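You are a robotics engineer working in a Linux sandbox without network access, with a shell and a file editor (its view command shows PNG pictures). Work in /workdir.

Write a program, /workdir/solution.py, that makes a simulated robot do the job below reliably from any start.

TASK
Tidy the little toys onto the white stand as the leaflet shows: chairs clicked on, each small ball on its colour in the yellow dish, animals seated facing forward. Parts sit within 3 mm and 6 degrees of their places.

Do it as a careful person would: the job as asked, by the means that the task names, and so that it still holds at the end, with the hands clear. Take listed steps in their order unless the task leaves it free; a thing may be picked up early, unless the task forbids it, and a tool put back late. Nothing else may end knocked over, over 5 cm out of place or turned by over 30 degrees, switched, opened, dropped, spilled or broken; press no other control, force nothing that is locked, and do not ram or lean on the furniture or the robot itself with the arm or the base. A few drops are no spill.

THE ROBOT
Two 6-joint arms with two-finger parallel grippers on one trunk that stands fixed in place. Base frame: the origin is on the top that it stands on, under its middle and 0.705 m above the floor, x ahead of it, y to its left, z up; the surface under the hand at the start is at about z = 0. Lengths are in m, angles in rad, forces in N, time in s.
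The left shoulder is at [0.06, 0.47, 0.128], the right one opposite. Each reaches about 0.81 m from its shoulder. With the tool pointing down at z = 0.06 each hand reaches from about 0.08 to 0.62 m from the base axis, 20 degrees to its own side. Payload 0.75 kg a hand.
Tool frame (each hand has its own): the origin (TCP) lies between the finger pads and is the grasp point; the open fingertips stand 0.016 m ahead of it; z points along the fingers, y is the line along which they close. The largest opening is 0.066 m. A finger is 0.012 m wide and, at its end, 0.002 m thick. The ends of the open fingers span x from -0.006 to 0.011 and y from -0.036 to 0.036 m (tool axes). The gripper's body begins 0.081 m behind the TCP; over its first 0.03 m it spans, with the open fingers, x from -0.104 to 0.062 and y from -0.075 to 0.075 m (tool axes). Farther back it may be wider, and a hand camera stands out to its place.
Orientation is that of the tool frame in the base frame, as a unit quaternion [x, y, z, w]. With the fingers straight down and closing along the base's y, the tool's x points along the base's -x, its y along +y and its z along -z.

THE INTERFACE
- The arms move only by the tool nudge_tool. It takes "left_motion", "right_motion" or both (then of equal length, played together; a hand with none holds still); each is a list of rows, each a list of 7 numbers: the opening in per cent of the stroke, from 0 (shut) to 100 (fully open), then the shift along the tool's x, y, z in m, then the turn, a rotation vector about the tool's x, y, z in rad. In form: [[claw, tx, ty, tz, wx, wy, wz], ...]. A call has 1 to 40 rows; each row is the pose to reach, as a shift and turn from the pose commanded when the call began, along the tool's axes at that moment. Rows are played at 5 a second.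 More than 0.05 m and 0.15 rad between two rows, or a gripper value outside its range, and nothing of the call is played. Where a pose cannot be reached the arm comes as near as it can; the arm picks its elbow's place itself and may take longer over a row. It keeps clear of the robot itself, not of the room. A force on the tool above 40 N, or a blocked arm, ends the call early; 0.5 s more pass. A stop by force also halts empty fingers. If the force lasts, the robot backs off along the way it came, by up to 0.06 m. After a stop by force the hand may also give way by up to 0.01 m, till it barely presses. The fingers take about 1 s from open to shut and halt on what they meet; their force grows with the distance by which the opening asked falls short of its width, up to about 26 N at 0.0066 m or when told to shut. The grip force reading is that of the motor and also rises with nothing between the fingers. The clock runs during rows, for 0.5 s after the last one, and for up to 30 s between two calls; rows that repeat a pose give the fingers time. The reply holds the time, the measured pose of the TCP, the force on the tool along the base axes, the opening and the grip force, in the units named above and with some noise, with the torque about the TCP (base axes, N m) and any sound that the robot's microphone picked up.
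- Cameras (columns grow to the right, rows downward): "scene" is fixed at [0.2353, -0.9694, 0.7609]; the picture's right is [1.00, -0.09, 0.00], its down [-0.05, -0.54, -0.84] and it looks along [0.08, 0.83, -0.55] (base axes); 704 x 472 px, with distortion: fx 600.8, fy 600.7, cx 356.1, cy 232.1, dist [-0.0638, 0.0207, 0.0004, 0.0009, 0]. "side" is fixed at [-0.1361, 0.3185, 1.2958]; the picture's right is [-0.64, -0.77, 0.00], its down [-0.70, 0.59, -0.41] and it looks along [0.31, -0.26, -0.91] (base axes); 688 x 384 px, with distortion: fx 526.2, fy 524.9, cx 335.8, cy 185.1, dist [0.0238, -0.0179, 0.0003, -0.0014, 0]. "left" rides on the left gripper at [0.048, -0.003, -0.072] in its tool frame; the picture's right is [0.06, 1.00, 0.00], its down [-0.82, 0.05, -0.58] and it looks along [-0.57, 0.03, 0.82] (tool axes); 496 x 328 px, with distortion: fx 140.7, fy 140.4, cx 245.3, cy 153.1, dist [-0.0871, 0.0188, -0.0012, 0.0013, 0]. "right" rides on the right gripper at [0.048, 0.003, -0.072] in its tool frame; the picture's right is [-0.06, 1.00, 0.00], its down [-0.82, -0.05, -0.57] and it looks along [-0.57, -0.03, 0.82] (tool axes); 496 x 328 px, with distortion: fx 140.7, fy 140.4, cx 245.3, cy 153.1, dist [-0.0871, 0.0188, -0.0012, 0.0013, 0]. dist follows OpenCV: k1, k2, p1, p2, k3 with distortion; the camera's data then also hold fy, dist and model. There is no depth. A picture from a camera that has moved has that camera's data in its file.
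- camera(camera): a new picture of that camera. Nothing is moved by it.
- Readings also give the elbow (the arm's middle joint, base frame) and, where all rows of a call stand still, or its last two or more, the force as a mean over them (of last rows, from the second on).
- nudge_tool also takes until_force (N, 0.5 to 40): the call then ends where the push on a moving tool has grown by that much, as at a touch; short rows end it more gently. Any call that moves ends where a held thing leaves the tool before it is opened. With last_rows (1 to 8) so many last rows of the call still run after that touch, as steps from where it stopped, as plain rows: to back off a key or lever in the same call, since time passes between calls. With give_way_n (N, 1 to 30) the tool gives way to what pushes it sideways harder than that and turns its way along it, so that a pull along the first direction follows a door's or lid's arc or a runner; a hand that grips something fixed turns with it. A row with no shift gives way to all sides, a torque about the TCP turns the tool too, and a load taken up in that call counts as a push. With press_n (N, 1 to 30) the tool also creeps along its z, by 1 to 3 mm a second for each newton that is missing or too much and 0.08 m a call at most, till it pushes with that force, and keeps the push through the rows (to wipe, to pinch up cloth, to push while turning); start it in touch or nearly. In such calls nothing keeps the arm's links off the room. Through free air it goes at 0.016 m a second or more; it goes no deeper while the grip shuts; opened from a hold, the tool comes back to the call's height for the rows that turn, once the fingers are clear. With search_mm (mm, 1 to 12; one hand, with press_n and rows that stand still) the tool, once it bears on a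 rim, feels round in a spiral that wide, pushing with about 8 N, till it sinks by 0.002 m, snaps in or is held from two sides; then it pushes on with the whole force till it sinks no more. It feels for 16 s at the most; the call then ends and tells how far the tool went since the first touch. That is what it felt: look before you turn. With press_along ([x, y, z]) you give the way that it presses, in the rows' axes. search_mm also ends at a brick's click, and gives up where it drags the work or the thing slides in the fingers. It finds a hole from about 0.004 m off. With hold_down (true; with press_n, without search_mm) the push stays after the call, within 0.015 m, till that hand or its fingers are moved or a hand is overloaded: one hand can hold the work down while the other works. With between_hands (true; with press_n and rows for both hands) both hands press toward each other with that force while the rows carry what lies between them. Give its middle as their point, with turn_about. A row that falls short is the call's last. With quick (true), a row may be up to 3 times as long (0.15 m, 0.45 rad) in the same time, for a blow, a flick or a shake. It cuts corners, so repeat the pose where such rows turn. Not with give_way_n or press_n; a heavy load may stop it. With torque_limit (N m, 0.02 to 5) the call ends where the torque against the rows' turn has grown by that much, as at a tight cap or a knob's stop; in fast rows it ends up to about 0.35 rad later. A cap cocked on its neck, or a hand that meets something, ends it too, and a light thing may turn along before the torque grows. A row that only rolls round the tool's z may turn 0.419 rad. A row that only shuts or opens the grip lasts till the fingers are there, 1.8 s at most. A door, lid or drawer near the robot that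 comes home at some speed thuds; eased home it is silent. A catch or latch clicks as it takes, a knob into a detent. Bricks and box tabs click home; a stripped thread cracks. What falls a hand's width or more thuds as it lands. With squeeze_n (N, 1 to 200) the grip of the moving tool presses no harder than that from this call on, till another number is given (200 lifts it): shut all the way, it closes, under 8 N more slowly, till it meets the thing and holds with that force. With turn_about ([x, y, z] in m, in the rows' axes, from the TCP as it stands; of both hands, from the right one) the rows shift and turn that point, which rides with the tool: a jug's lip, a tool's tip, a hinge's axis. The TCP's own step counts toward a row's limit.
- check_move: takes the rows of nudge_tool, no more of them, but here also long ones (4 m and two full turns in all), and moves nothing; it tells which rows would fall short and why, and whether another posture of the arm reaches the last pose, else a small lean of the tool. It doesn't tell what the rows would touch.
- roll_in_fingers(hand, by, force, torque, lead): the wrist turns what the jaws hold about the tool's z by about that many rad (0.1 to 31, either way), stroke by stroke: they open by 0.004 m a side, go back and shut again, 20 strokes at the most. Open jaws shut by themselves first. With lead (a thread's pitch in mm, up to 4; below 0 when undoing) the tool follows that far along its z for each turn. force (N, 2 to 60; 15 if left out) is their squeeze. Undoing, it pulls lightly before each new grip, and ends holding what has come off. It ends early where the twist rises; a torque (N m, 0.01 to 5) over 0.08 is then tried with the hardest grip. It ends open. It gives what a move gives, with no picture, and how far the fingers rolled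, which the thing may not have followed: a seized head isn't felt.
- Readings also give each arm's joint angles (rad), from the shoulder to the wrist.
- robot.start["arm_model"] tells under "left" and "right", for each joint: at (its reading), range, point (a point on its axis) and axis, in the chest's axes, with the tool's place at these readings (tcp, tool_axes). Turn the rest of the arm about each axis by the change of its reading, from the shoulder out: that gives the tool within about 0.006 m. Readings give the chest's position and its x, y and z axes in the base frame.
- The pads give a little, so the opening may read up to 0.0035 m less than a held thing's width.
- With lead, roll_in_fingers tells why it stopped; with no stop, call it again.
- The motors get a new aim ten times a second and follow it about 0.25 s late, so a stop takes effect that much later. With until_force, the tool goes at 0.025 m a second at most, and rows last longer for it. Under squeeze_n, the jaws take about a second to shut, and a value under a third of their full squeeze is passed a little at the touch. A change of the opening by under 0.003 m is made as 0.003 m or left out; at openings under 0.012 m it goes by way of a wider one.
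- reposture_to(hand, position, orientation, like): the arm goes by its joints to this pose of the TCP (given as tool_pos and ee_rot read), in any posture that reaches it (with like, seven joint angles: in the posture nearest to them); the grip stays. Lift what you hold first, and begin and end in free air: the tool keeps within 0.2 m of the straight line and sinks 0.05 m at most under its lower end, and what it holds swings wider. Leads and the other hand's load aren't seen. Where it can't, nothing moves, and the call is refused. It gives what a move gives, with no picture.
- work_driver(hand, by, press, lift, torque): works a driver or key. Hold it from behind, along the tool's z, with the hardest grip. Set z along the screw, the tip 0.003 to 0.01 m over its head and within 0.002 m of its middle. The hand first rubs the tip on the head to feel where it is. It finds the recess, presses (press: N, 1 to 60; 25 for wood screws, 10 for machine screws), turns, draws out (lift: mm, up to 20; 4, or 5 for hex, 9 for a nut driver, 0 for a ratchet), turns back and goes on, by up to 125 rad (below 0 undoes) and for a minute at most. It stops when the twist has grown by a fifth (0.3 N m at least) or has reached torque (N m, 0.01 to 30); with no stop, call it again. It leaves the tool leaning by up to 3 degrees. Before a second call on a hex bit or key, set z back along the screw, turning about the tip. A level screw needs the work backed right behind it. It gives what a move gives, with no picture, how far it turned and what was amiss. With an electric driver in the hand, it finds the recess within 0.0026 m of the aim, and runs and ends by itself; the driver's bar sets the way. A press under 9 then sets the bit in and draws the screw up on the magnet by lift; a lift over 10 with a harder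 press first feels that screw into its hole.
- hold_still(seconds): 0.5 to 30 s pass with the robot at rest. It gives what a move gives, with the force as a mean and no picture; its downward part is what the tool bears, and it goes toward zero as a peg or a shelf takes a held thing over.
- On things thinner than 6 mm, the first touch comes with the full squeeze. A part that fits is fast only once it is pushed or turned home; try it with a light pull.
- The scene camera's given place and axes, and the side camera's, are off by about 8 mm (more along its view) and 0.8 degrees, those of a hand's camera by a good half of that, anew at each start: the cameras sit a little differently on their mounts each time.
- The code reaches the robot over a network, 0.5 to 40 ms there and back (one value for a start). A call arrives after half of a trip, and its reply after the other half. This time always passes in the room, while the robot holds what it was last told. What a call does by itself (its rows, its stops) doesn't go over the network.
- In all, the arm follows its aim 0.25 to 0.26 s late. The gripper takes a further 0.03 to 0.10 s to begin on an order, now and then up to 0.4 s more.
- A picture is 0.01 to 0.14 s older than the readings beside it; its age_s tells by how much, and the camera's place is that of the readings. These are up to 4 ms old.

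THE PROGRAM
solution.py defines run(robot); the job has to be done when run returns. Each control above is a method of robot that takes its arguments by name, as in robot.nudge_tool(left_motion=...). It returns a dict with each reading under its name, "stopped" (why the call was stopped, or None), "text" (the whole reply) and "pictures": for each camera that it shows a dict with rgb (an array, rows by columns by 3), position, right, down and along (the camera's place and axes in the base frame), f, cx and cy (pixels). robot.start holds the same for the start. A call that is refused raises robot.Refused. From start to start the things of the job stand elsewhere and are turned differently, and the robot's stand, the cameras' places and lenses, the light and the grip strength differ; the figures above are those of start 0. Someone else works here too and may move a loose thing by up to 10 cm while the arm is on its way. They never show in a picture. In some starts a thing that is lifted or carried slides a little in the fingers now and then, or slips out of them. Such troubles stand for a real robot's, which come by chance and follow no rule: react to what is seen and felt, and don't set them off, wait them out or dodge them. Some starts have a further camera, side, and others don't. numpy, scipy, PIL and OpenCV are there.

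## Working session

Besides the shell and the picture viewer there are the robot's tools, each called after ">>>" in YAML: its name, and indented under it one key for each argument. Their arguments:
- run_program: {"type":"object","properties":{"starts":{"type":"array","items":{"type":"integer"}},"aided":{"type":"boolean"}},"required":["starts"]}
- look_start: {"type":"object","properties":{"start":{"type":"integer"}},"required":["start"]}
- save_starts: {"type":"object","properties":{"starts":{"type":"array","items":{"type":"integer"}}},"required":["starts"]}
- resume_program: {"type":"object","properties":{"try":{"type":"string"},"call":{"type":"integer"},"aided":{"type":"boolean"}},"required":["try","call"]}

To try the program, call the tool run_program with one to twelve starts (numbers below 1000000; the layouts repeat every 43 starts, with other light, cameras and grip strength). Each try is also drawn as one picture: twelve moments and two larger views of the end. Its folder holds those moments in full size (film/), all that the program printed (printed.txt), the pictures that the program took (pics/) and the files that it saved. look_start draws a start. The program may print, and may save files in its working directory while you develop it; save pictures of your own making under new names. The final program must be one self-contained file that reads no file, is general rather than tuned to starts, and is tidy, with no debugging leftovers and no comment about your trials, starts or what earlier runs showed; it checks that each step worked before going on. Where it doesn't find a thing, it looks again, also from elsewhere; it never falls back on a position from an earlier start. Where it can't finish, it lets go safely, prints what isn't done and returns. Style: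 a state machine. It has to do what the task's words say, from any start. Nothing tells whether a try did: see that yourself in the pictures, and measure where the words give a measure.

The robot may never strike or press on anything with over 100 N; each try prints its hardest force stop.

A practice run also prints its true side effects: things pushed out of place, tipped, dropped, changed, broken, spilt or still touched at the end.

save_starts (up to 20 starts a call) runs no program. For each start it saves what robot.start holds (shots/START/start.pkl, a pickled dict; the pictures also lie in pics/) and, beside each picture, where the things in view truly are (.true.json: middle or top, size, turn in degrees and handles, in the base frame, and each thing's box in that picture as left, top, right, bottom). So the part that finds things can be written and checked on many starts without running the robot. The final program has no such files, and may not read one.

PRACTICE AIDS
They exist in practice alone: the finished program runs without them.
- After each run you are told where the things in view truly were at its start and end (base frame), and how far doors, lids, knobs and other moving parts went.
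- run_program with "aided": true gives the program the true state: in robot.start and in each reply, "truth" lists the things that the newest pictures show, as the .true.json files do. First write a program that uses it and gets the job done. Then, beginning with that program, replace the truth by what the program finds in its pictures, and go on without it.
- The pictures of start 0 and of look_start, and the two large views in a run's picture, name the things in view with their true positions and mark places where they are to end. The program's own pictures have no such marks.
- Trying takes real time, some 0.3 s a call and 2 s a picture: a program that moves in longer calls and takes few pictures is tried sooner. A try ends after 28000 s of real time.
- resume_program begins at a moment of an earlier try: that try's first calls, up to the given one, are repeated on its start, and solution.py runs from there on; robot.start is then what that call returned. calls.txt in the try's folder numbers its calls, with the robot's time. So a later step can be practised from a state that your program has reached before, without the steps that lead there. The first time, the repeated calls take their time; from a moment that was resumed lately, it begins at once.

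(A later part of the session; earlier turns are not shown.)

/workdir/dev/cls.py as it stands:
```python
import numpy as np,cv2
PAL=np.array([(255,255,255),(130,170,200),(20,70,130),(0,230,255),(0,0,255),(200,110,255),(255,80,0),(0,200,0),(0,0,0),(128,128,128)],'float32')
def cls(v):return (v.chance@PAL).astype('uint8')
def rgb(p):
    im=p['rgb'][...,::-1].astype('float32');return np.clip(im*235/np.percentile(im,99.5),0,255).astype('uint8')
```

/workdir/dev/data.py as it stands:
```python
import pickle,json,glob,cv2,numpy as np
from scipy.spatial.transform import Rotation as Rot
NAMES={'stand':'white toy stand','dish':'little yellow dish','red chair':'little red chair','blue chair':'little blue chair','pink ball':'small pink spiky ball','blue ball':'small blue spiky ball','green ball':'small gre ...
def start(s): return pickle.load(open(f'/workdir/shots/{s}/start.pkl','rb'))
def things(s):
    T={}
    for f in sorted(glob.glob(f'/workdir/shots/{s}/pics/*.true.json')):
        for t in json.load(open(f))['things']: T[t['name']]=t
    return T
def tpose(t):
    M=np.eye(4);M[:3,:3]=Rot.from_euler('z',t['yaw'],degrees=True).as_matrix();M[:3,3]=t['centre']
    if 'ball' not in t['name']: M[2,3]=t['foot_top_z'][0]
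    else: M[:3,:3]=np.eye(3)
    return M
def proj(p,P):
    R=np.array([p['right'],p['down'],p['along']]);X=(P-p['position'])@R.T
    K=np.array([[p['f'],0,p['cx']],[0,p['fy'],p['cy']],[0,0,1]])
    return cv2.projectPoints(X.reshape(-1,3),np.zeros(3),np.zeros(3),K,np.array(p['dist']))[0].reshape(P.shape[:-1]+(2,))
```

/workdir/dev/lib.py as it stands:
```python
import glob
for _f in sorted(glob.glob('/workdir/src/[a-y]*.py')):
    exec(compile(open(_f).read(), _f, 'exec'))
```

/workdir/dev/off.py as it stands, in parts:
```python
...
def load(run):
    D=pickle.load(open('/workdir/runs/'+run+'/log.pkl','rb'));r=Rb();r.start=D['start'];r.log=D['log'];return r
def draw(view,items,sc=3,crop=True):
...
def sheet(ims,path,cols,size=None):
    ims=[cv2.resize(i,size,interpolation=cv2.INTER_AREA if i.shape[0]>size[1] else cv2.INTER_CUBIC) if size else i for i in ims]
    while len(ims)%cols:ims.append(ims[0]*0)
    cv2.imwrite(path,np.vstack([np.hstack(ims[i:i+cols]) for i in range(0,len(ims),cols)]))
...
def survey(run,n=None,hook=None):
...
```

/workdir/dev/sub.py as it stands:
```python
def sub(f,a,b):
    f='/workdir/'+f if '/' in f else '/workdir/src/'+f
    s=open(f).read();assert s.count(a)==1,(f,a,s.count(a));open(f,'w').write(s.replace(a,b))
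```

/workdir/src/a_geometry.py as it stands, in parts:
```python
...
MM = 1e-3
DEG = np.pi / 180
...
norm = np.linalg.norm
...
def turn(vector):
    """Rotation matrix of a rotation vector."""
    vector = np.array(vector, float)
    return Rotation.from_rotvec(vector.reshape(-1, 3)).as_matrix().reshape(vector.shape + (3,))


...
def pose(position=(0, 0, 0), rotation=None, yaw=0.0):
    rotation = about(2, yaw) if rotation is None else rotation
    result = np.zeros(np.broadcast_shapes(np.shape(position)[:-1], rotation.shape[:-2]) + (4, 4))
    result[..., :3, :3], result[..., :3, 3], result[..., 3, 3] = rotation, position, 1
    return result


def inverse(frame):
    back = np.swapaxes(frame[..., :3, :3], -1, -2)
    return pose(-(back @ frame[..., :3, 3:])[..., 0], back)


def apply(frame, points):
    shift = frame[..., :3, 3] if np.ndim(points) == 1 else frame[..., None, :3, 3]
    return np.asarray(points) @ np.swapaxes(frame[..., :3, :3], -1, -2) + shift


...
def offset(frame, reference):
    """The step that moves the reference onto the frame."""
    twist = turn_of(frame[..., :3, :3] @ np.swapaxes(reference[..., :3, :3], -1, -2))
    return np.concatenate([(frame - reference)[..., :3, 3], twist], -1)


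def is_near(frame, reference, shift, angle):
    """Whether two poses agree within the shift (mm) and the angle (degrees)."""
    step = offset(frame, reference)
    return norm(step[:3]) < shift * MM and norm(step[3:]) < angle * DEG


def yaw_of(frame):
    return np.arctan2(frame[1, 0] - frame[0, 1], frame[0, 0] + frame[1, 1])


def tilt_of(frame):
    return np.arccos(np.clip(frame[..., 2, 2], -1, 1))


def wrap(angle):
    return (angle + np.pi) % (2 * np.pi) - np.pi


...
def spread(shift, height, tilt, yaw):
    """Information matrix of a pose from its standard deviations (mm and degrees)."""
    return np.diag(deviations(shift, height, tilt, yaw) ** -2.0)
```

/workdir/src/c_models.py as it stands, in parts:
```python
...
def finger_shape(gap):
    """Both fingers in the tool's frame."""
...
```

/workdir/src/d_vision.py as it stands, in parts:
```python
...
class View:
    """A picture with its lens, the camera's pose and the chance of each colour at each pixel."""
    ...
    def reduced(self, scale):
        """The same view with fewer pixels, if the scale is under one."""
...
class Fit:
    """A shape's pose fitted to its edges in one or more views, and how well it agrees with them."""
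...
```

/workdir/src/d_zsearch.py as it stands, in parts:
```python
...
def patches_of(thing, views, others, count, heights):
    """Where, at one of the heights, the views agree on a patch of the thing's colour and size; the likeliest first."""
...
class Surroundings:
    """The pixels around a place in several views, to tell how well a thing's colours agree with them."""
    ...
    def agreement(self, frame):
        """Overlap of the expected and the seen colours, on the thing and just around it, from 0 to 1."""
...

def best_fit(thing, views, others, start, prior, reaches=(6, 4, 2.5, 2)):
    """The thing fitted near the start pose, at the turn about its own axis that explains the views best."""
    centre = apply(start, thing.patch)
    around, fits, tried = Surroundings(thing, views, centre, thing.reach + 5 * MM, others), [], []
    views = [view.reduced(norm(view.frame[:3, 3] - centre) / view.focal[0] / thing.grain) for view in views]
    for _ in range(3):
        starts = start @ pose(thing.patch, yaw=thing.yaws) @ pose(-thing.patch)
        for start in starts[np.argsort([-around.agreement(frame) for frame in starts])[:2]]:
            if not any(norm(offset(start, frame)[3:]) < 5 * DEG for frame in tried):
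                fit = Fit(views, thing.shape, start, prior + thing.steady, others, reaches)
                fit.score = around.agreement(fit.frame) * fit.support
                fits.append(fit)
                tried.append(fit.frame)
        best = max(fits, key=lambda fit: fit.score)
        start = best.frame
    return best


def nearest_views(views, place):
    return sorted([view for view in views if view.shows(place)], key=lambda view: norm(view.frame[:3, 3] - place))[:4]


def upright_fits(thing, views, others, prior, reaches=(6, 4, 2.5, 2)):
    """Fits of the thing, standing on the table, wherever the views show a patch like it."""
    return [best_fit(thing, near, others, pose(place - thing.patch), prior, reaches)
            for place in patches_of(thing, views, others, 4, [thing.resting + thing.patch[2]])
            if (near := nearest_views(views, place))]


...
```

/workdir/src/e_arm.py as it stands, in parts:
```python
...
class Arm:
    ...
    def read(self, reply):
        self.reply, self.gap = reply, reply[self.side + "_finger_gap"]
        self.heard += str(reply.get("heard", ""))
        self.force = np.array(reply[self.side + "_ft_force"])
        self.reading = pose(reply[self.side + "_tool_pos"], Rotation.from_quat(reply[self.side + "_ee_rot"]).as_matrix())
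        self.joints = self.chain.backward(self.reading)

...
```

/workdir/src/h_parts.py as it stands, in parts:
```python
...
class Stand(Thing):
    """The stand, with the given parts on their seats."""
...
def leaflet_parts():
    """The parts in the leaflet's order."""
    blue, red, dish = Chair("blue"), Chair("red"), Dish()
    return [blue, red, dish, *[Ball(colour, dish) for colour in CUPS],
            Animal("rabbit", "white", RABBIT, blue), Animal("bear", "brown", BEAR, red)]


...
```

```bash
cd /workdir && cat > t.py <<'E'
import sys;sys.path.insert(0,'dev')
from off import *
import glob
S=[s for f in sorted(glob.glob('runs/019_*/cases.pkl')) for s in pickle.load(open(f,'rb'))['settles']]
L=[s for s in S if s['state']=='lower']
e=np.array([norm(s['end'][:2])/MM for s in L]);print(len(L),'ok',np.mean([s['ok'] for s in L]),'lat pct',np.percentile(e,[50,90,95,99]),'steps',np.mean([len(s['steps']) for s in L]))
for s in L:
    if norm(s['end'][:2])>1.3*MM:
        print(s['run'],s['name'],s['side'],s['call'],'end',s['end']/U,'q',np.round(s['steps'][0]['joints'],2).tolist())
        for t in s['steps']:print('    miss',t['miss']/U,'n',t['n'],'want',(t['goal']-t['joints'])*1e3,'got',(t['got']-t['joints'])*1e3,'bias',t['bias']*1e3)
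E
python t.py | sed 's/  */ /g;s/\[ /[/g' | head -50
```

```text
285 ok 0.624561403508772 lat pct [0.4 1.1 1.3 2.3] steps 3.1403508771929824
019_start1 dish left 137 end [1.9 0. 0.3 -0.2 -0.5 -0.2] q [-0.81, 0.64, 1.14, -0.05, 1.4, -1.66]
 miss [-0.6 -0.4 1.2 0. -0. -0.2] n 1 want [0. -2.2 0. -3.6 1.5 0. ] got [-0.3 0.7 -3.8 -1.8 10. -0.3] bias [-3.7 -22.9 -9.1 0.6 2.1 0.7]
 miss [0.4 -0.8 0.4 -0.2 -0.4 -0.2] n 1 want [0. 0. 0. -1. -4.2 0. ] got [-1. -0.3 -2.2 1.8 -4.6 -1.3] bias [-3.7 -24.1 -9.1 -0.1 -1.3 0.7]
 miss [-0.4 0.4 -0.3 0. -0. -0.2] n 1 want [0. 0. 0. 0. 2.9 0. ] got [-0.1 0.2 -0.7 -0. 0.5 -0.2] bias [-3.7 -24.1 -9.1 -1.2 -1.1 0.7]
 miss [-0.4 0.5 -0.4 0. -0. -0.2] n 1 want [0. 0. 0. 0. 3.2 0. ] got [-0.1 -0.3 0.5 -0. -0.2 -0.1] bias [-3.7 -24.1 -9.1 -1.2 -0.1 0.7]
 miss [-0.3 0.6 -0.4 0. -0. -0.2] n 1 want [0. 0. 0. 0. 2.9 0. ] got [-1. -0.8 3.9 -3.8 4.6 -0.3] bias [-3.7 -24.1 -9.1 -1.2 1.2 0.7]
019_start1 dish left 143 end [2.5 2.7 1.5 -0.2 -0. 0.2] q [-0.81, 0.64, 1.14, -0.05, 1.41, -1.66]
 miss [2. 1. -3.1 -0.2 -0.5 0. ] n 1 want [0. 5.8 0. 10.7 -4.8 0. ] got [-2.5 5.7 -0.6 7.6 -7.8 0.9] bias [-3.7 -24.1 -9.1 -1.2 0.6 0.7]
 miss [0.9 1.9 -0.3 -0.3 -0.1 0.3] n 1 want [0. 0. 0. 9.6 3.7 -7.4] got [-1.1 -0.7 1.5 8.3 4.7 -4.5] bias [-3.7 -24.1 -9.1 0. 1.8 0.7]
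 miss [1. 0.2 -0.2 -0.9 0.1 0.2] n 1 want [0. 0. 0. 4.1 -2.7 0. ] got [-1.1 -0.5 -0.3 3.1 -8.8 0.3] bias [-3.7 -24.1 -9.1 0.5 1.4 -0.4]
 miss [-0.3 1.5 -0.5 -0.6 0.5 0.3] n 1 want [0. 0. 0. 3.9 6.4 -6.4] got [-2.1 1.3 -2.5 5.5 11.7 -12.3] bias [-3.7 -24.1 -9.1 1. 3.8 -0.4]
 miss [0.9 0.3 -0.6 -1.3 0.4 -0.2] n 1 want [9. -7.3 14.6 -20. -19.2 16.5] got [1.2 -2.2 10.9 -17.8 -17.3 12.2] bias [-3.7 -24.1 -9.1 0.3 1.7 1.9]
019_start1 blue ball left 188 end [1.5 -1.7 3. 1. 1.1 -0.2] q [-0.71, 0.6, 1.24, -0.16, 1.34, 1.43]
 miss [-0.5 -1.3 -1.2 -0.2 0.1 0. ] n 1 want [0. 2.7 0. -6.6 -3. 0. ] got [-0.7 -0.3 9.4 -7.8 -0.3 -3.5] bias [1.1 -28.4 2.1 -2.3 -0.4 -0.1]
 miss [2.6 -1.5 1.2 -0.2 -0.6 -0.2] n 1 want [0. -2.4 0. 2.8 -14.1 0. ] got [0.3 -3.1 10.7 2. -23.6 0.5] bias [1.1 -27.3 2.1 -1.8 -1.5 -0.1]
 miss [0.8 -0.7 2.8 0.3 0.2 -0.3] n 1 want [0. -5.3 0. 0. -3.5 6.1] got [-0.5 -6.1 12.4 0.2 -10.1 8. ] bias [1.1 -27. 2.1 -1.5 2.3 -0.1]
 miss [1.7 -1.3 3.2 0.4 0.4 0.1] n 1 want [0. -6.2 0. 0. -8.5 0. ] got [0.4 -8.7 12.4 -0.7 -10.1 -1.1] bias [1.1 -26.7 2.1 -1.5 4.9 -0.8]
 miss [2.3 -2. 2.4 0.7 0.6 -0.1] n 1 want [0. -4.3 0. 0. -13.6 0. ] got [0.1 -2.8 7.2 0.6 -13.3 -0.4] bias [1.1 -25.6 2.1 -1.5 5.6 -0.8]
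019_start11 pink ball right 175 end [1.3 0.6 0.8 -0.6 0. -0.2] q [1.01, 0.79, 0.98, 0.41, 1.07, 2.19]
 miss [0. 0.1 -3. -0.4 0.1 0.2] n 1 want [0. 5.1 0. 0. -2.1 0. ] got [-0.6 0.3 7.5 -0.4 -5. -2.9] bias [1. -15.9 7.7 2.8 -2.9 -2.5]
 miss [-0.1 1.1 -0.3 -0.3 0.1 0.2] n 1 want [0. 1.6 0. 5.4 -4.7 -7.3] got [1. -0.9 5.9 2.1 -5.5 -9.3] bias [1. -14. 7.7 2.8 -1.7 -2.5]
 miss [0.7 1. 0.8 -0.4 0.3 -0.1] n 1 want [0. 0. 0. 1.3 -6. 0. ] got [-0.2 0.7 0.4 0.3 -0.9 -0.7] bias [1. -12.9 7.7 4.2 -1.4 -1.7]
 miss [0.6 1. 1.3 -0.4 0.3 -0.1] n 1 want [0. 0. 0. 1.7 -5.3 0. ] got [-0.1 -0.4 0.7 0.1 -0.3 -0.3] bias [1. -12.9 7.7 4.6 -3.4 -1.7]
 miss [0.6 1.1 1.3 -0.4 0.3 -0.1] n 1 want [0. 0. 0. 2.2 -5.8 0. ] got [-0.2 -0.2 0.2 6.7 0.4 -2.6] bias [1. -12.9 7.7 5.2 -5.4 -1.7]
019_start11 bear right 270 end [-0.6 1.4 1.3 -0.5 0.8 0.2] q [1.02, 0.8, 0.88, -0.24, 0.78, 0.37]
 miss [0.2 -0.7 3.2 0.1 -0.2 -0.1] n 1 want [0. -5.2 0. -3.2 3.6 0. ] got [0.3 -1.2 0.2 -3.9 3.6 1.5] bias [-0.2 -22.9 11.6 -2.5 -8.8 1.5]
 miss [0.1 -0. 2.9 0.3 -0.1 0. ] n 1 want [0. -4.1 0. 0. 0. 0. ] got [-0.5 -8.9 17.4 -5.4 -11.7 3.7] bias [-0.2 -24.5 11.6 -2.2 -8.8 1.5]
 miss [0.2 1.4 2.6 0.2 0.2 0. ] n 1 want [0. -2.2 0. 1.9 -8.5 0. ] got [0.3 -6.7 12.8 7.3 -17.7 -3.7] bias [-0.2 -22.6 11.6 -2.2 -8.8 1.5]
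 miss [1.5 0.2 1.4 -0.5 0.2 -0.3] n 1 want [0. 0. 0. -10.4 -5.7 10.8] got [0.5 -0.7 1.4 -2.4 -4.6 2.4] bias [-0.2 -20.8 11.6 -4.4 -5. 1.5]
 miss [1.4 -0.3 0.9 -0.6 0.4 -0.3] n 1 want [0. 0. 0. -11. -2.6 10.4] got [-0.6 -1. 4.4 -17.1 -2.2 14.4] bias [-0.2 -20.8 11.6 -7.6 -5.5 4.8]
019_start11 bear right 276 end [0.5 1.7 2.9 -0.5 0.8 0.3] q [1.02, 0.78, 0.92, -0.27, 0.75, 0.39]
 miss [-0.7 1.4 -2.9 -0.2 0.6 0.8] n 1 want [0. 5. 0. 8.8 -6.3 -17.1] got [-0.6 0.5 4.1 15.6 -6.6 -25.2] bias [-0.2 -20.8 11.6 -5.1 -5.6 3.2]
 miss [0.8 0.4 -1.2 -0.1 0.6 -0.2] n 1 want [0. 2.8 0. -4.6 -4.8 7.8] got [0.4 0.2 11. -10.7 -6.7 15.4] bias [-0.2 -19. 11.6 -7.8 -5.5 6.5]
 miss [0.6 1.6 2.5 0.1 0.5 0.3] n 1 want [0. -1.5 0. 0. -11. 0. ] got [0.5 -0.7 0.4 -9.2 -5.7 7.2] bias [-0.2 -18. 11.6 -5.4 -4.7 3.4]
 miss [-0.4 1.3 1.2 -0.2 0.9 0.4] n 1 want [0. 0. 0. 6.6 -5.8 -7.3] got [-0.3 -2. 6.9 1. -11.5 -4.2] bias [-0.2 -18.3 11.6 -5.4 -6.8 3.4]
 miss [-0.3 0.7 1.4 -0.4 1.2 0.1] n 1 want [0. -1.6 0. 4.8 -2.7 0. ] got [-0.3 -3.9 10.9 1.9 -4.7 4.9] bias [-0.2 -18.3 11.6 -3.1 -4.5 2.2]
019_start2 bear right 316 end [-0.1 -1.4 -3. 0.9 -0.7 -0.2] q [1.19, 0.74, 0.94, -0.34, 0.92, 0.61]
 miss [-0.2 0.1 -4.9 -0.1 -0.3 -0.1] n 1 want [0. 7.5 0. 1.4 0. 0. ] got [0.8 6.2 -0.5 -3.3 -3.5 3.6] bias [-0.8 -17.4 1.6 2.6 -7.8 0. ]
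 miss [-0.3 -0.6 -1.6 0. -0.3 -0. ] n 1 want [0. 1.8 0. 1.4 3.9 0. ] got [-0.1 0.7 -8. 1.9 6.8 -3.2] bias [-0.8 -16.8 1.6 4.5 -7.8 0. ]
 miss [-0.5 -0.9 -3.6 0. -0.3 -0.1] n 1 want [0. 4.5 0. 2.3 5.8 0. ] got [-0.8 9.5 -14.9 3.8 9.3 -2. ] bias [-0.8 -16.4 1.6 4.3 -9. 0. ]
 miss [-1.2 -1.8 -2.3 0.2 -0.5 0.1] n 1 want [0. 0. 0. 5.6 12.2 -6.8] got [-0.1 -1.8 -0.8 5.4 2.4 -11.6] bias [-0.8 -18.4 1.6 3.7 -10.4 0. ]
 miss [-0.5 -1.8 -3.3 0.4 -0.5 -0.4] n 1 want [0. 3.4 0. 0. 10.6 0. ] got [0.9 5.8 -13.1 1.8 17.9 -2.5] bias [-0.8 -18.4 1.6 3.8 -6.5 2. ]
019_start23 rabbit right 228 end [-0.8 1.8 1.5 0.1 0. 0.2] q [1.0, 0.73, 0.89, -0.11, 1.14, -2.8]
 miss [0.6 2. 5. 0.5 -0.2 0.3] n 1 want [-0.3 -0.8 -12.9 4.5 3.1 -6.4] got [-0.6 -1.3 -23.9 9.2 9.6 -11.8] bias [-1.2 -16.5 5.7 4.7 -6.2 -3.2]
 miss [-0. -1.1 -3.9 -0.3 0. -0.2] n 1 want [0. 5.7 0. -2.8 4.8 0. ] got [-1.5 0.4 11.1 -2.5 0.7 -2.3] bias [-1.2 -16.1 14.5 1. -11.4 1.1]
 miss [0. 1.6 0.5 0.4 -0.2 -0.2] n 1 want [0. 0. 0. 4.1 -7.5 0. ] got [-0.5 -0.9 5.1 3.6 -12.2 1.4] bias [-1.2 -13.9 14.5 0.9 -9.8 1.1]
 miss [-0.2 0.3 1. -0.1 -0.2 -0.2] n 1 want [0. -1.6 0. 1.9 0. 0. ] got [0. 0.7 11. 2.3 -5.9 -1.6] bias [-1.2 -13.9 14.5 1.1 -7.9 1.1]
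 miss [0.8 1. 5.2 0.1 -0.4 -0.3] n 1 want [2.3 0.3 -16.2 -8.1 10.9 7.9] got [0.2 -3.1 -5.2 -10.3 4.9 10.4] bias [-1.2 -14.9 14.5 0.9 -7.9 1.1]
019_start27 pink ball right 184 end [1.5 2.4 3.4 -0.7 0.2 -0.1] q [1.11, 0.78, 0.96, 0.37, 1.2, 1.98]
```

```bash
cd /workdir && cat > dev/cases.py <<'E'
import sys;sys.path.insert(0,'/workdir/dev')
from off import *
import glob,functools
TH={p.name:p for p in leaflet_parts()};TH['stand']=Stand()
@functools.lru_cache(2)
def log(run):return load(run).log
def cases(pat='0*'):return [c for f in sorted(glob.glob('/workdir/runs/%s/cases.pkl'%pat)) for c in pickle.load(open(f,'rb'))['cases']]
def views(c):
    out=[]
    for d in c['views']:
        p=log(c['run'])[d['call']-1][2]['pictures'][d['side']];v=View(p);v.pic=p;v.frame=d['frame'];v.tool=d['tool'];v.riders.append((finger_shape(d['gap']),inverse(d['mount'])));out.append(v)
    return out
def others(c):return [(TH[n].shape,f) for n,f in c['others']]
def err(c,F):
    """position (mm, stand axes), yaw and tilt errors against the truth"""
    T=c['truth'];t=T.get(data.NAMES[c['name']])
    if t is None:return np.full(5,np.nan)
    tp=c['stand']@inverse(data.tpose(T['white toy stand']))@data.tpose(t)
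    mid=TH[c['name']].shape.points;mid=(mid.min(0)+mid.max(0))/2*[0,0,1]
    if 'ball' in c['name']:return np.r_[(F-tp)[:3,3]/MM,0,0]
    return np.r_[(apply(F,mid)-apply(tp,mid))/MM,wrap(yaw_of(F)-yaw_of(tp))/DEG,tilt_of(F)/DEG-t['tilt']]
def tag(c):return '%s c%d %s %s'%(c['run'],c['views'][0]['call'],c['state'],c['name'])
def picture(c,F,size=260):
    v=views(c)[0];sh=TH[c['name']].shape;a=draw(v,[(sh,F)]+others(c),4)
    keep=v.pic;v.pic={'rgb':cls(v)[...,::-1]};b=draw(v,[(sh,F)]+others(c),4);v.pic=keep
    return [cv2.resize(x,(size,size),interpolation=cv2.INTER_AREA) for x in(a,b)]
E
cat > t.py <<'E'
import sys;sys.path.insert(0,'dev')
from cases import *
C=[c for c in cases('019*') if c['name']!='stand'];bad=[]
for n in TH:
    for st in('approach','carry','lower','release','review'):
        K=[c for c in C if c['name']==n and c['state']==st]
        if K and n in('red chair','blue chair','dish','rabbit','bear','pink ball'):
            E=np.array([err(c,c['frame']) for c in K]);sc=np.array([c['score'] for c in K])
            print('%-10s %-8s n %3d score min %.2f p10 %.2f med %.2f'%(n,st,len(K),sc.min(),np.percentile(sc,10),np.median(sc)),'med|e|',np.nanmedian(abs(E),0),'p95',np.nanpercentile(abs(E),95,0))
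for c in C:
    e=err(c,c['frame'])
    if (abs(e[3])>4 or abs(e[4])>3) and c['score']>.3 and not(c['run']=='019_start5' and c['views'][0]['call']>95):print(tag(c),'%.2f'%c['score'],e);bad.append(c)
sheet([i for c in bad[:16] for i in picture(c,c['frame'],200)],'v/p.png',8)
E
python t.py| sed 's/  */ /g;s/\[ /[/g'
```

```text
blue chair approach n 37 score min 0.06 p10 0.72 med 0.83 med|e| [0.9 0.3 1.3 0.4 0.4] p95 [2.1 1.5 2.1 2. 0.7]
blue chair carry n 14 score min 0.73 p10 0.77 med 0.80 med|e| [0.6 0.4 1.5 0.3 0.4] p95 [2.2 1.3 2.7 0.9 0.9]
blue chair lower n 28 score min 0.72 p10 0.74 med 0.82 med|e| [0.5 0.5 1.2 0.4 0.5] p95 [1.3 1.3 2.5 1. 1. ]
blue chair release n 12 score min 0.72 p10 0.75 med 0.83 med|e| [0.4 0.6 0.3 0.4 0.3] p95 [1. 1.1 0.6 0.9 0.6]
red chair approach n 41 score min 0.32 p10 0.58 med 0.80 med|e| [0.8 0.5 0.7 0.7 0.5] p95 [2.1 2.8 4.3 2.2 1.4]
red chair carry n 16 score min 0.45 p10 0.50 med 0.75 med|e| [1.1 0.6 1.2 1.1 0.7] p95 [2.1 1.7 2. 4. 5. ]
red chair lower n 31 score min 0.42 p10 0.49 med 0.72 med|e| [0.4 0.6 1. 1. 0.6] p95 [1.3 2.3 2.3 4.8 6.3]
red chair release n 11 score min 0.64 p10 0.67 med 0.76 med|e| [0.4 0.3 0.3 0.3 0.4] p95 [1.1 1.5 0.5 1.3 0.8]
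dish approach n 38 score min 0.07 p10 0.66 med 0.78 med|e| [1.4 0.8 1.9 0.3 0.3] p95 [3.9 4. 11.2 1.5 0.6]
dish carry n 13 score min 0.67 p10 0.67 med 0.78 med|e| [1.1 0.6 2.5 0.1 0.4] p95 [3.5 1.1 13.9 0.7 1.1]
dish lower n 24 score min 0.63 p10 0.71 med 0.79 med|e| [0.5 0.5 1.2 0.4 0.3] p95 [1.1 1.2 2.3 0.9 0.5]
dish release n 11 score min 0.70 p10 0.74 med 0.79 med|e| [0.4 0.2 0.4 0.3 0.4] p95 [0.6 0.8 0.6 0.7 0.6]
pink ball approach n 33 score min 0.50 p10 0.65 med 0.79 med|e| [1.1 0.6 0.4 0. 0. ] p95 [3.2 2.9 1.3 0. 0. ]
pink ball carry n 11 score min 0.57 p10 0.69 med 0.72 med|e| [1. 0.9 0.7 0. 0. ] p95 [2.1 2.1 1.7 0. 0. ]
pink ball lower n 33 score min 0.46 p10 0.57 med 0.66 med|e| [0.4 0.7 0.7 0. 0. ] p95 [1.9 1.9 1.7 0. 0. ]
pink ball release n 11 score min 0.68 p10 0.69 med 0.76 med|e| [0.4 0.5 0.2 0. 0. ] p95 [1. 0.9 0.2 0. 0. ]
pink ball review n 15 score min 0.63 p10 0.66 med 0.73 med|e| [0.4 0.6 0.2 0. 0. ] p95 [1.1 1.2 0.3 0. 0. ]
rabbit approach n 73 score min 0.39 p10 0.60 med 0.70 med|e| [0.5 0.6 0.9 0.4 0.3] p95 [2.5 3.1 2.5 1.7 0.7]
rabbit carry n 26 score min 0.33 p10 0.43 med 0.59 med|e| [0.5 0.7 1. 0.4 0.5] p95 [2.3 3.4 3.3 21.4 1.5]
rabbit lower n 68 score min 0.29 p10 0.47 med 0.62 med|e| [0.5 0.5 0.9 0.3 0.4] p95 [3.5 3.8 3.5 25.8 4.1]
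rabbit release n 20 score min 0.49 p10 0.55 med 0.70 med|e| [0.5 0.6 0.5 0.9 0.3] p95 [1.6 1.2 0.6 33.4 0.6]
rabbit review n 15 score min 0.51 p10 0.56 med 0.63 med|e| [0.6 0.3 0.2 0.4 0.2] p95 [1.9 1.3 1. 1.1 0.5]
bear approach n 45 score min 0.48 p10 0.60 med 0.66 med|e| [0.8 1.2 0.6 0.3 0.2] p95 [3.9 2.8 1.6 0.8 0.5]
bear carry n 15 score min 0.52 p10 0.64 med 0.68 med|e| [1. 1.2 0.4 0.4 0.5] p95 [2.9 2.3 1.9 0.8 0.7]
bear lower n 43 score min 0.54 p10 0.62 med 0.68 med|e| [0.6 0.6 1.1 0.2 0.3] p95 [1.4 1.6 1.6 0.7 0.8]
bear release n 14 score min 0.57 p10 0.61 med 0.69 med|e| [0.5 0.5 0.4 0.3 0.2] p95 [1.2 1.1 0.7 1. 0.5]
bear review n 15 score min 0.55 p10 0.59 med 0.64 med|e| [0.9 0.5 0.4 0.6 0.3] p95 [1.6 1.6 1.8 1.4 0.6]
019_start15 c279 approach rabbit 0.39 [4.4 -0.3 -2.4 154.7 3.1]
019_start2 c258 release rabbit 0.52 [0.2 -0.7 0.4 -34.2 0.3]
019_start27 c258 lower rabbit 0.46 [0.6 -3.9 -1.9 86.8 5.3]
019_start27 c260 carry rabbit 0.44 [0. -3.2 -3.7 82.3 4.8]
019_start27 c263 lower rabbit 0.50 [-4.7 1.5 -6.5 28.7 -1.7]
019_start27 c265 carry rabbit 0.53 [-5.3 0.7 -7.7 27.7 -1.7]
019_start27 c268 lower rabbit 0.47 [-4.2 -3.8 -4.9 26.1 -6.9]
019_start27 c272 lower rabbit 0.54 [-4.2 -3.9 -5.1 25.2 -6.3]
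019_start27 c277 lower rabbit 0.49 [-3.9 -4.7 -4.2 24.8 -6.4]
019_start3 c94 approach red chair 0.61 [-0.2 -0.8 -0.9 -14.8 1. ]
019_start5 c92 lower red chair 0.53 [0.6 -1. -1. -3.5 3.4]
019_start7 c259 release rabbit 0.55 [0.9 -1.2 0.4 33.4 0.4]
019_start7 c296 release rabbit 0.49 [0.2 0.3 0.4 -32.7 0.2]
```

View /workdir/v/p.png

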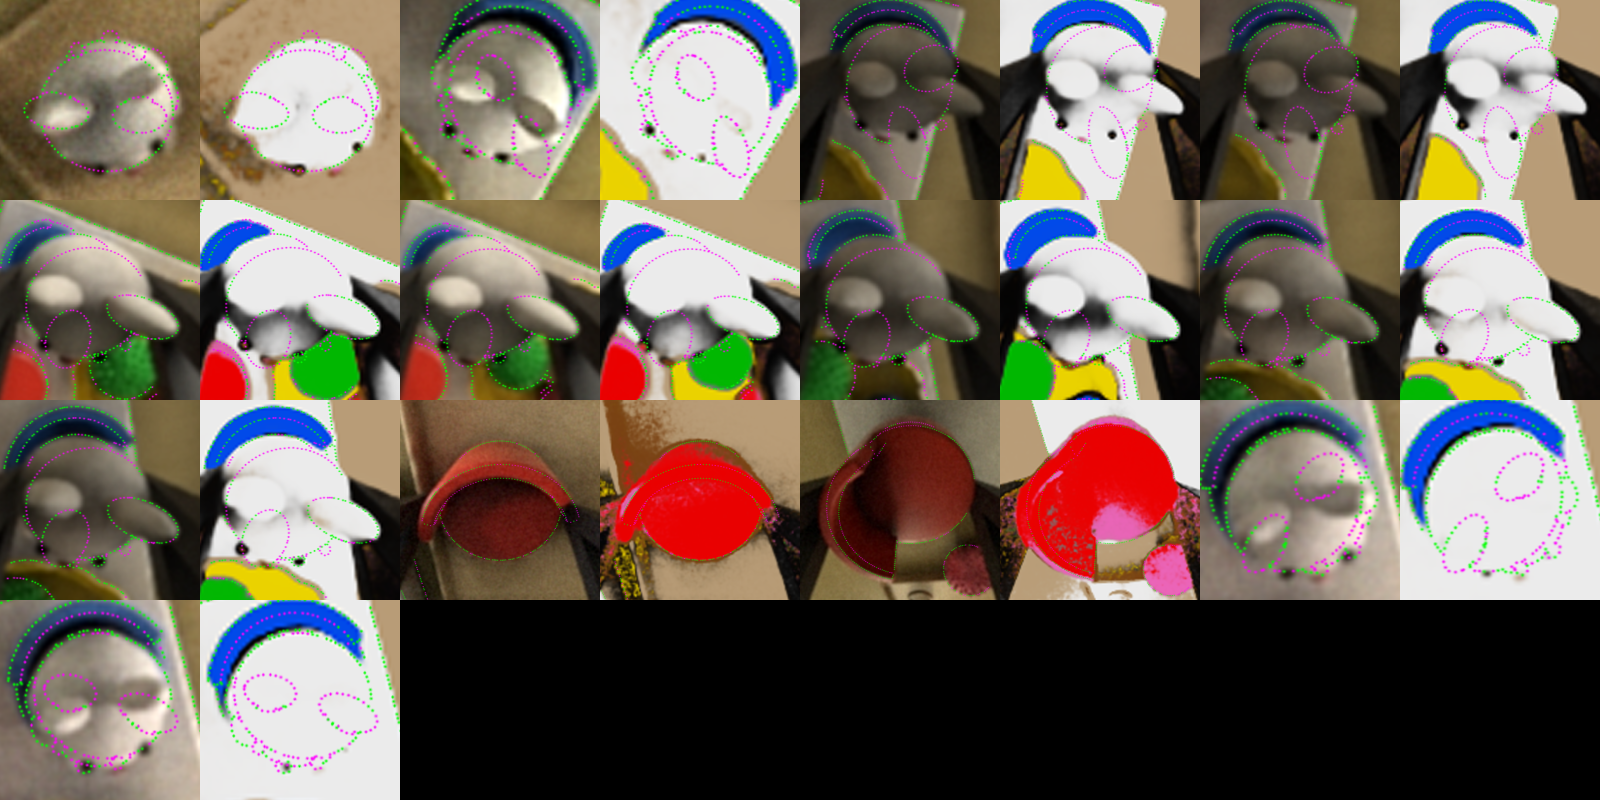

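```bash
cd /workdir && python - <<'E'
import sys;sys.path.insert(0,'dev')
from sub import sub
s=open('src/d_zsearch.py').read()
a=s.index('def best_fit');b=s.index('def nearest_views')
s=s[:a]+'''def best_fit(thing, views, others, start, prior, reaches=(6, 4, 2.5, 2), faith=0.0):
    """The thing fitted near the start, at its likeliest turn about its own axis; faith favours the start's turn."""
    centre, fits = apply(start, thing.patch), []
    around = Surroundings(thing, views, centre, thing.reach + 5 * MM, others)
    views = [view.reduced(norm(view.frame[:3, 3] - centre) / view.focal[0] / thing.grain) for view in views]

    def add(frame, reaches):
        fit = Fit(views, thing.shape, frame, prior + thing.steady, others, reaches)
        fit.score = around.agreement(fit.frame) * fit.support
        fit.merit = fit.score * fit.count ** 0.4 * (1 + faith / (1 + (norm(offset(fit.frame, start)[3:]) / (6 * DEG)) ** 2))
        fits.append(fit)
        return max(fits, key=lambda fit: fit.merit)

    if faith:
        add(start, (2.5, 2, 2))
    best = add(start, reaches)
    for _ in range(3):
        starts = best.frame @ pose(thing.patch, yaw=thing.yaws) @ pose(-thing.patch)
        for frame in starts[np.argsort([-around.agreement(frame) for frame in starts])[:3]]:
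            if not any(is_near(frame, fit.frame, np.inf, 5) for fit in fits):
                best = add(frame, reaches)
    return best


'''+s[b:]
open('src/d_zsearch.py','w').write(s)
E
cat > dev/e9.py <<'E'
import sys;sys.path.insert(0,'/workdir/dev')
from cases import *
from multiprocessing import Pool
RESTING,IN_HAND,SEATED=spread(10,3,.5,15),spread(4,4,5,8),spread(5,.4,.5,10)
FAITH={'RESTING':.15,'IN_HAND':.4,'SEATED':.3}
def one(c):
    f=best_fit(TH[c['name']],views(c),others(c),c['start'],globals()[c['prior']],(10,6,4,2.5,2) if c['prior']=='IN_HAND' else (6,4,2.5,2),FAITH[c['prior']])
    return f.frame,f.score,f.support
if __name__=='__main__':
    names=sys.argv[2].split(',')
    C=[c for c in cases(sys.argv[1]) if c['name'] in names];C=[c for c in C if (abs(err(c,c['start']))<[8,8,15,7,4]).all()]
    R=Pool(2).map(one,C,8);bad=[]
    for n in names:
        for st in('RESTING','IN_HAND','SEATED'):
            K=[(c,r) for c,r in zip(C,R) if c['name']==n and c['prior']==st]
            E=np.array([err(c,r[0]) for c,r in K]);E0=np.array([err(c,c['frame']) for c,r in K]);sc=np.array([r[1] for c,r in K])
            print('%-10s %-8s n %3d score min %.2f p10 %.2f med %.2f'%(n,st,len(K),sc.min(),np.percentile(sc,10),np.median(sc)),'rms',np.sqrt(np.nanmean(E**2,0)),'was',np.sqrt(np.nanmean(E0**2,0)))
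    for c,r in zip(C,R):
        e=err(c,r[0])
        if abs(e[3])>3 or abs(e[4])>2.5 or r[1]<.42:print(tag(c),'%.2f %.2f'%r[1:],e);bad.append((c,r))
    if bad:sheet([i for c,r in bad[:16] for i in picture(c,r[0],200)],'/workdir/v/p.png',8)
E
export OMP_NUM_THREADS=1 OPENBLAS_NUM_THREADS=1; time python dev/e9.py '019*' 'red chair,rabbit,bear,pink ball' | sed 's/  */ /g;s/\[ /[/g'
```

```text
red chair RESTING n 39 score min 0.53 p10 0.61 med 0.80 rms [1. 1. 1.5 1. 0.7] was [1. 1. 1.5 2.6 0.7]
red chair IN_HAND n 36 score min 0.50 p10 0.58 med 0.78 rms [0.8 1.1 1.2 1. 0.8] was [0.8 1.1 1.2 1.2 0.9]
red chair SEATED n 11 score min 0.63 p10 0.70 med 0.76 rms [0.7 0.8 0.4 0.8 0.5] was [0.7 0.8 0.3 0.8 0.5]
rabbit RESTING n 69 score min 0.42 p10 0.61 med 0.71 rms [1.1 1.4 1.2 0.7 0.4] was [1.1 1.4 1.2 0.8 0.4]
rabbit IN_HAND n 88 score min 0.33 p10 0.48 med 0.62 rms [0.8 1.1 1. 0.5 0.5] was [0.9 1.2 1. 12.7 0.7]
rabbit SEATED n 34 score min 0.51 p10 0.61 med 0.68 rms [0.9 0.6 0.6 0.7 0.3] was [0.9 0.7 0.5 10. 0.3]
bear RESTING n 45 score min 0.48 p10 0.60 med 0.66 rms [1.5 1.4 0.8 0.4 0.3] was [1.5 1.4 0.8 0.4 0.3]
bear IN_HAND n 58 score min 0.52 p10 0.62 med 0.68 rms [1. 1.1 1. 0.4 0.4] was [1. 1.1 1. 0.4 0.4]
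bear SEATED n 29 score min 0.56 p10 0.59 med 0.66 rms [0.9 0.7 0.7 0.6 0.3] was [0.9 0.7 0.6 0.7 0.3]
pink ball RESTING n 33 score min 0.51 p10 0.66 med 0.79 rms [1.5 1.2 0.8 0. 0. ] was [1.5 1.2 0.8 0. 0. ]
pink ball IN_HAND n 44 score min 0.46 p10 0.58 med 0.69 rms [1. 1.2 1. 0. 0. ] was [1. 1.2 1. 0. 0. ]
pink ball SEATED n 26 score min 0.63 p10 0.68 med 0.75 rms [0.6 0.7 0.2 0. 0. ] was [0.6 0.7 0.2 0. 0. ]
019_start15 c297 approach rabbit 0.42 0.73 [2.3 1.3 0.4 -0.2 0.3]
019_start15 c303 carry rabbit 0.33 0.60 [2.1 0.5 -0. -0.5 -0.7]
019_start27 c295 carry rabbit 0.41 0.68 [-0.1 0.7 0.4 -1.1 0.8]
019_start27 c325 approach rabbit 0.79 0.92 [1. -1.4 2. -3.6 0.4]
019_start39 c227 carry rabbit 0.36 0.68 [0.1 0.6 1.5 -0.3 -0.4]
019_start39 c229 lower rabbit 0.36 0.67 [0.4 0.9 1.4 -0.7 -0.5]
019_start39 c233 lower rabbit 0.41 0.73 [0.2 -1.4 1.9 0. -0.3]
019_start39 c239 lower rabbit 0.41 0.72 [0.3 -0.1 0.9 0.2 0.1]
019_start5 c92 lower red chair 0.50 0.64 [-0.1 -0.9 -0.5 0.1 -3.3]
real	1m43.479s
user	3m18.092s
sys	0m1.811s
```

```bash
cd /workdir && cat > t.py <<'E'
import sys;sys.path.insert(0,'dev')
from off import *
ims=[]
for run,name in [('019_start3','dish'),('019_start15','dish'),('019_start15','rabbit')]:
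    r,H,cal,stand,V,T=survey(run);C=cal.stand@inverse(data.tpose(T['white toy stand']))
    things=[(stand.shape,stand.frame)];p=[p for p in leaflet_parts() if p.name==name][0]
    tp=C@data.tpose(T[data.NAMES[p.name]])
    print(run,name,'places',[((x-apply(tp,p.patch))/MM).round().tolist() for x in patches_of(p,V,things,6,[p.resting+p.patch[2]])])
    fits=upright_fits(p,V,things,RESTING)
    print('  ',[(round(float(f.score),2),round(float(f.support),2),(offset(f.frame,tp)/U)[[0,1,2,5]].round().tolist()) for f in fits])
    near=nearest_views(V,apply(tp,p.patch));f=best_fit(p,near,things,tp,RESTING);print('   from truth',f.score,f.support,offset(f.frame,tp)/U,[round(float(norm(v.frame[:3,3]-tp[:3,3])),2) for v in near])
    for v in near:
        ims.append(draw(v,[(p.shape,f.frame)]+things,4));v.pic={'rgb':cls(v)[...,::-1]};ims.append(draw(v,[(p.shape,f.frame)]+things,4))
sheet(ims,'v/q.png',8,(200,200))
E
python t.py
```

```text
019_start3 dish places [[4.0, 25.0, -2.0], [269.0, -715.0, -2.0], [364.0, -540.0, -2.0]]
   [(0.26, 0.48, [4.0, 37.0, 0.0, -60.0]), (0.11, 0.29, [268.0, -721.0, -10.0, -82.0]), (0.05, 0.28, [352.0, -547.0, -4.0, -73.0])]
   from truth 0.682046257051995 0.8412621846562153 [ 0.2 -0.1  0.4  0.3 -0.2 -0. ] [0.31, 0.34, 0.38, 0.43]
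019_start15 dish places [[13.0, 34.0, -2.0], [248.0, -736.0, -2.0], [343.0, -561.0, -2.0]]
   [(0.24, 0.45, [1.0, 37.0, -2.0, -60.0]), (0.11, 0.32, [238.0, -735.0, -2.0, -133.0]), (0.05, 0.31, [338.0, -568.0, -2.0, -39.0])]
   from truth 0.6517584277731606 0.8432301586349847 [-3.3 -0.5 -0.   0.8 -0.4  0.4] [0.34, 0.41, 0.48, 0.49]
019_start15 rabbit places [[-317.0, -418.0, -2.0], [123.0, -83.0, -2.0], [203.0, 432.0, -2.0], [-2.0, 2.0, -2.0], [-487.0, 227.0, -2.0], [123.0, 292.0, -2.0]]
   [(0.2, 0.3, [-312.0, -404.0, -5.0, -166.0]), (0.19, 0.3, [123.0, -88.0, -4.0, 117.0]), (0.26, 0.51, [211.0, 434.0, 5.0, -160.0]), (0.51, 0.72, [1.0, 1.0, 1.0, 1.0])]
   from truth 0.5122807019072658 0.7205739084454996 [ 1.2  0.5  1.   0.1 -0.1  0.8] [0.31, 0.34, 0.34, 0.35]
```

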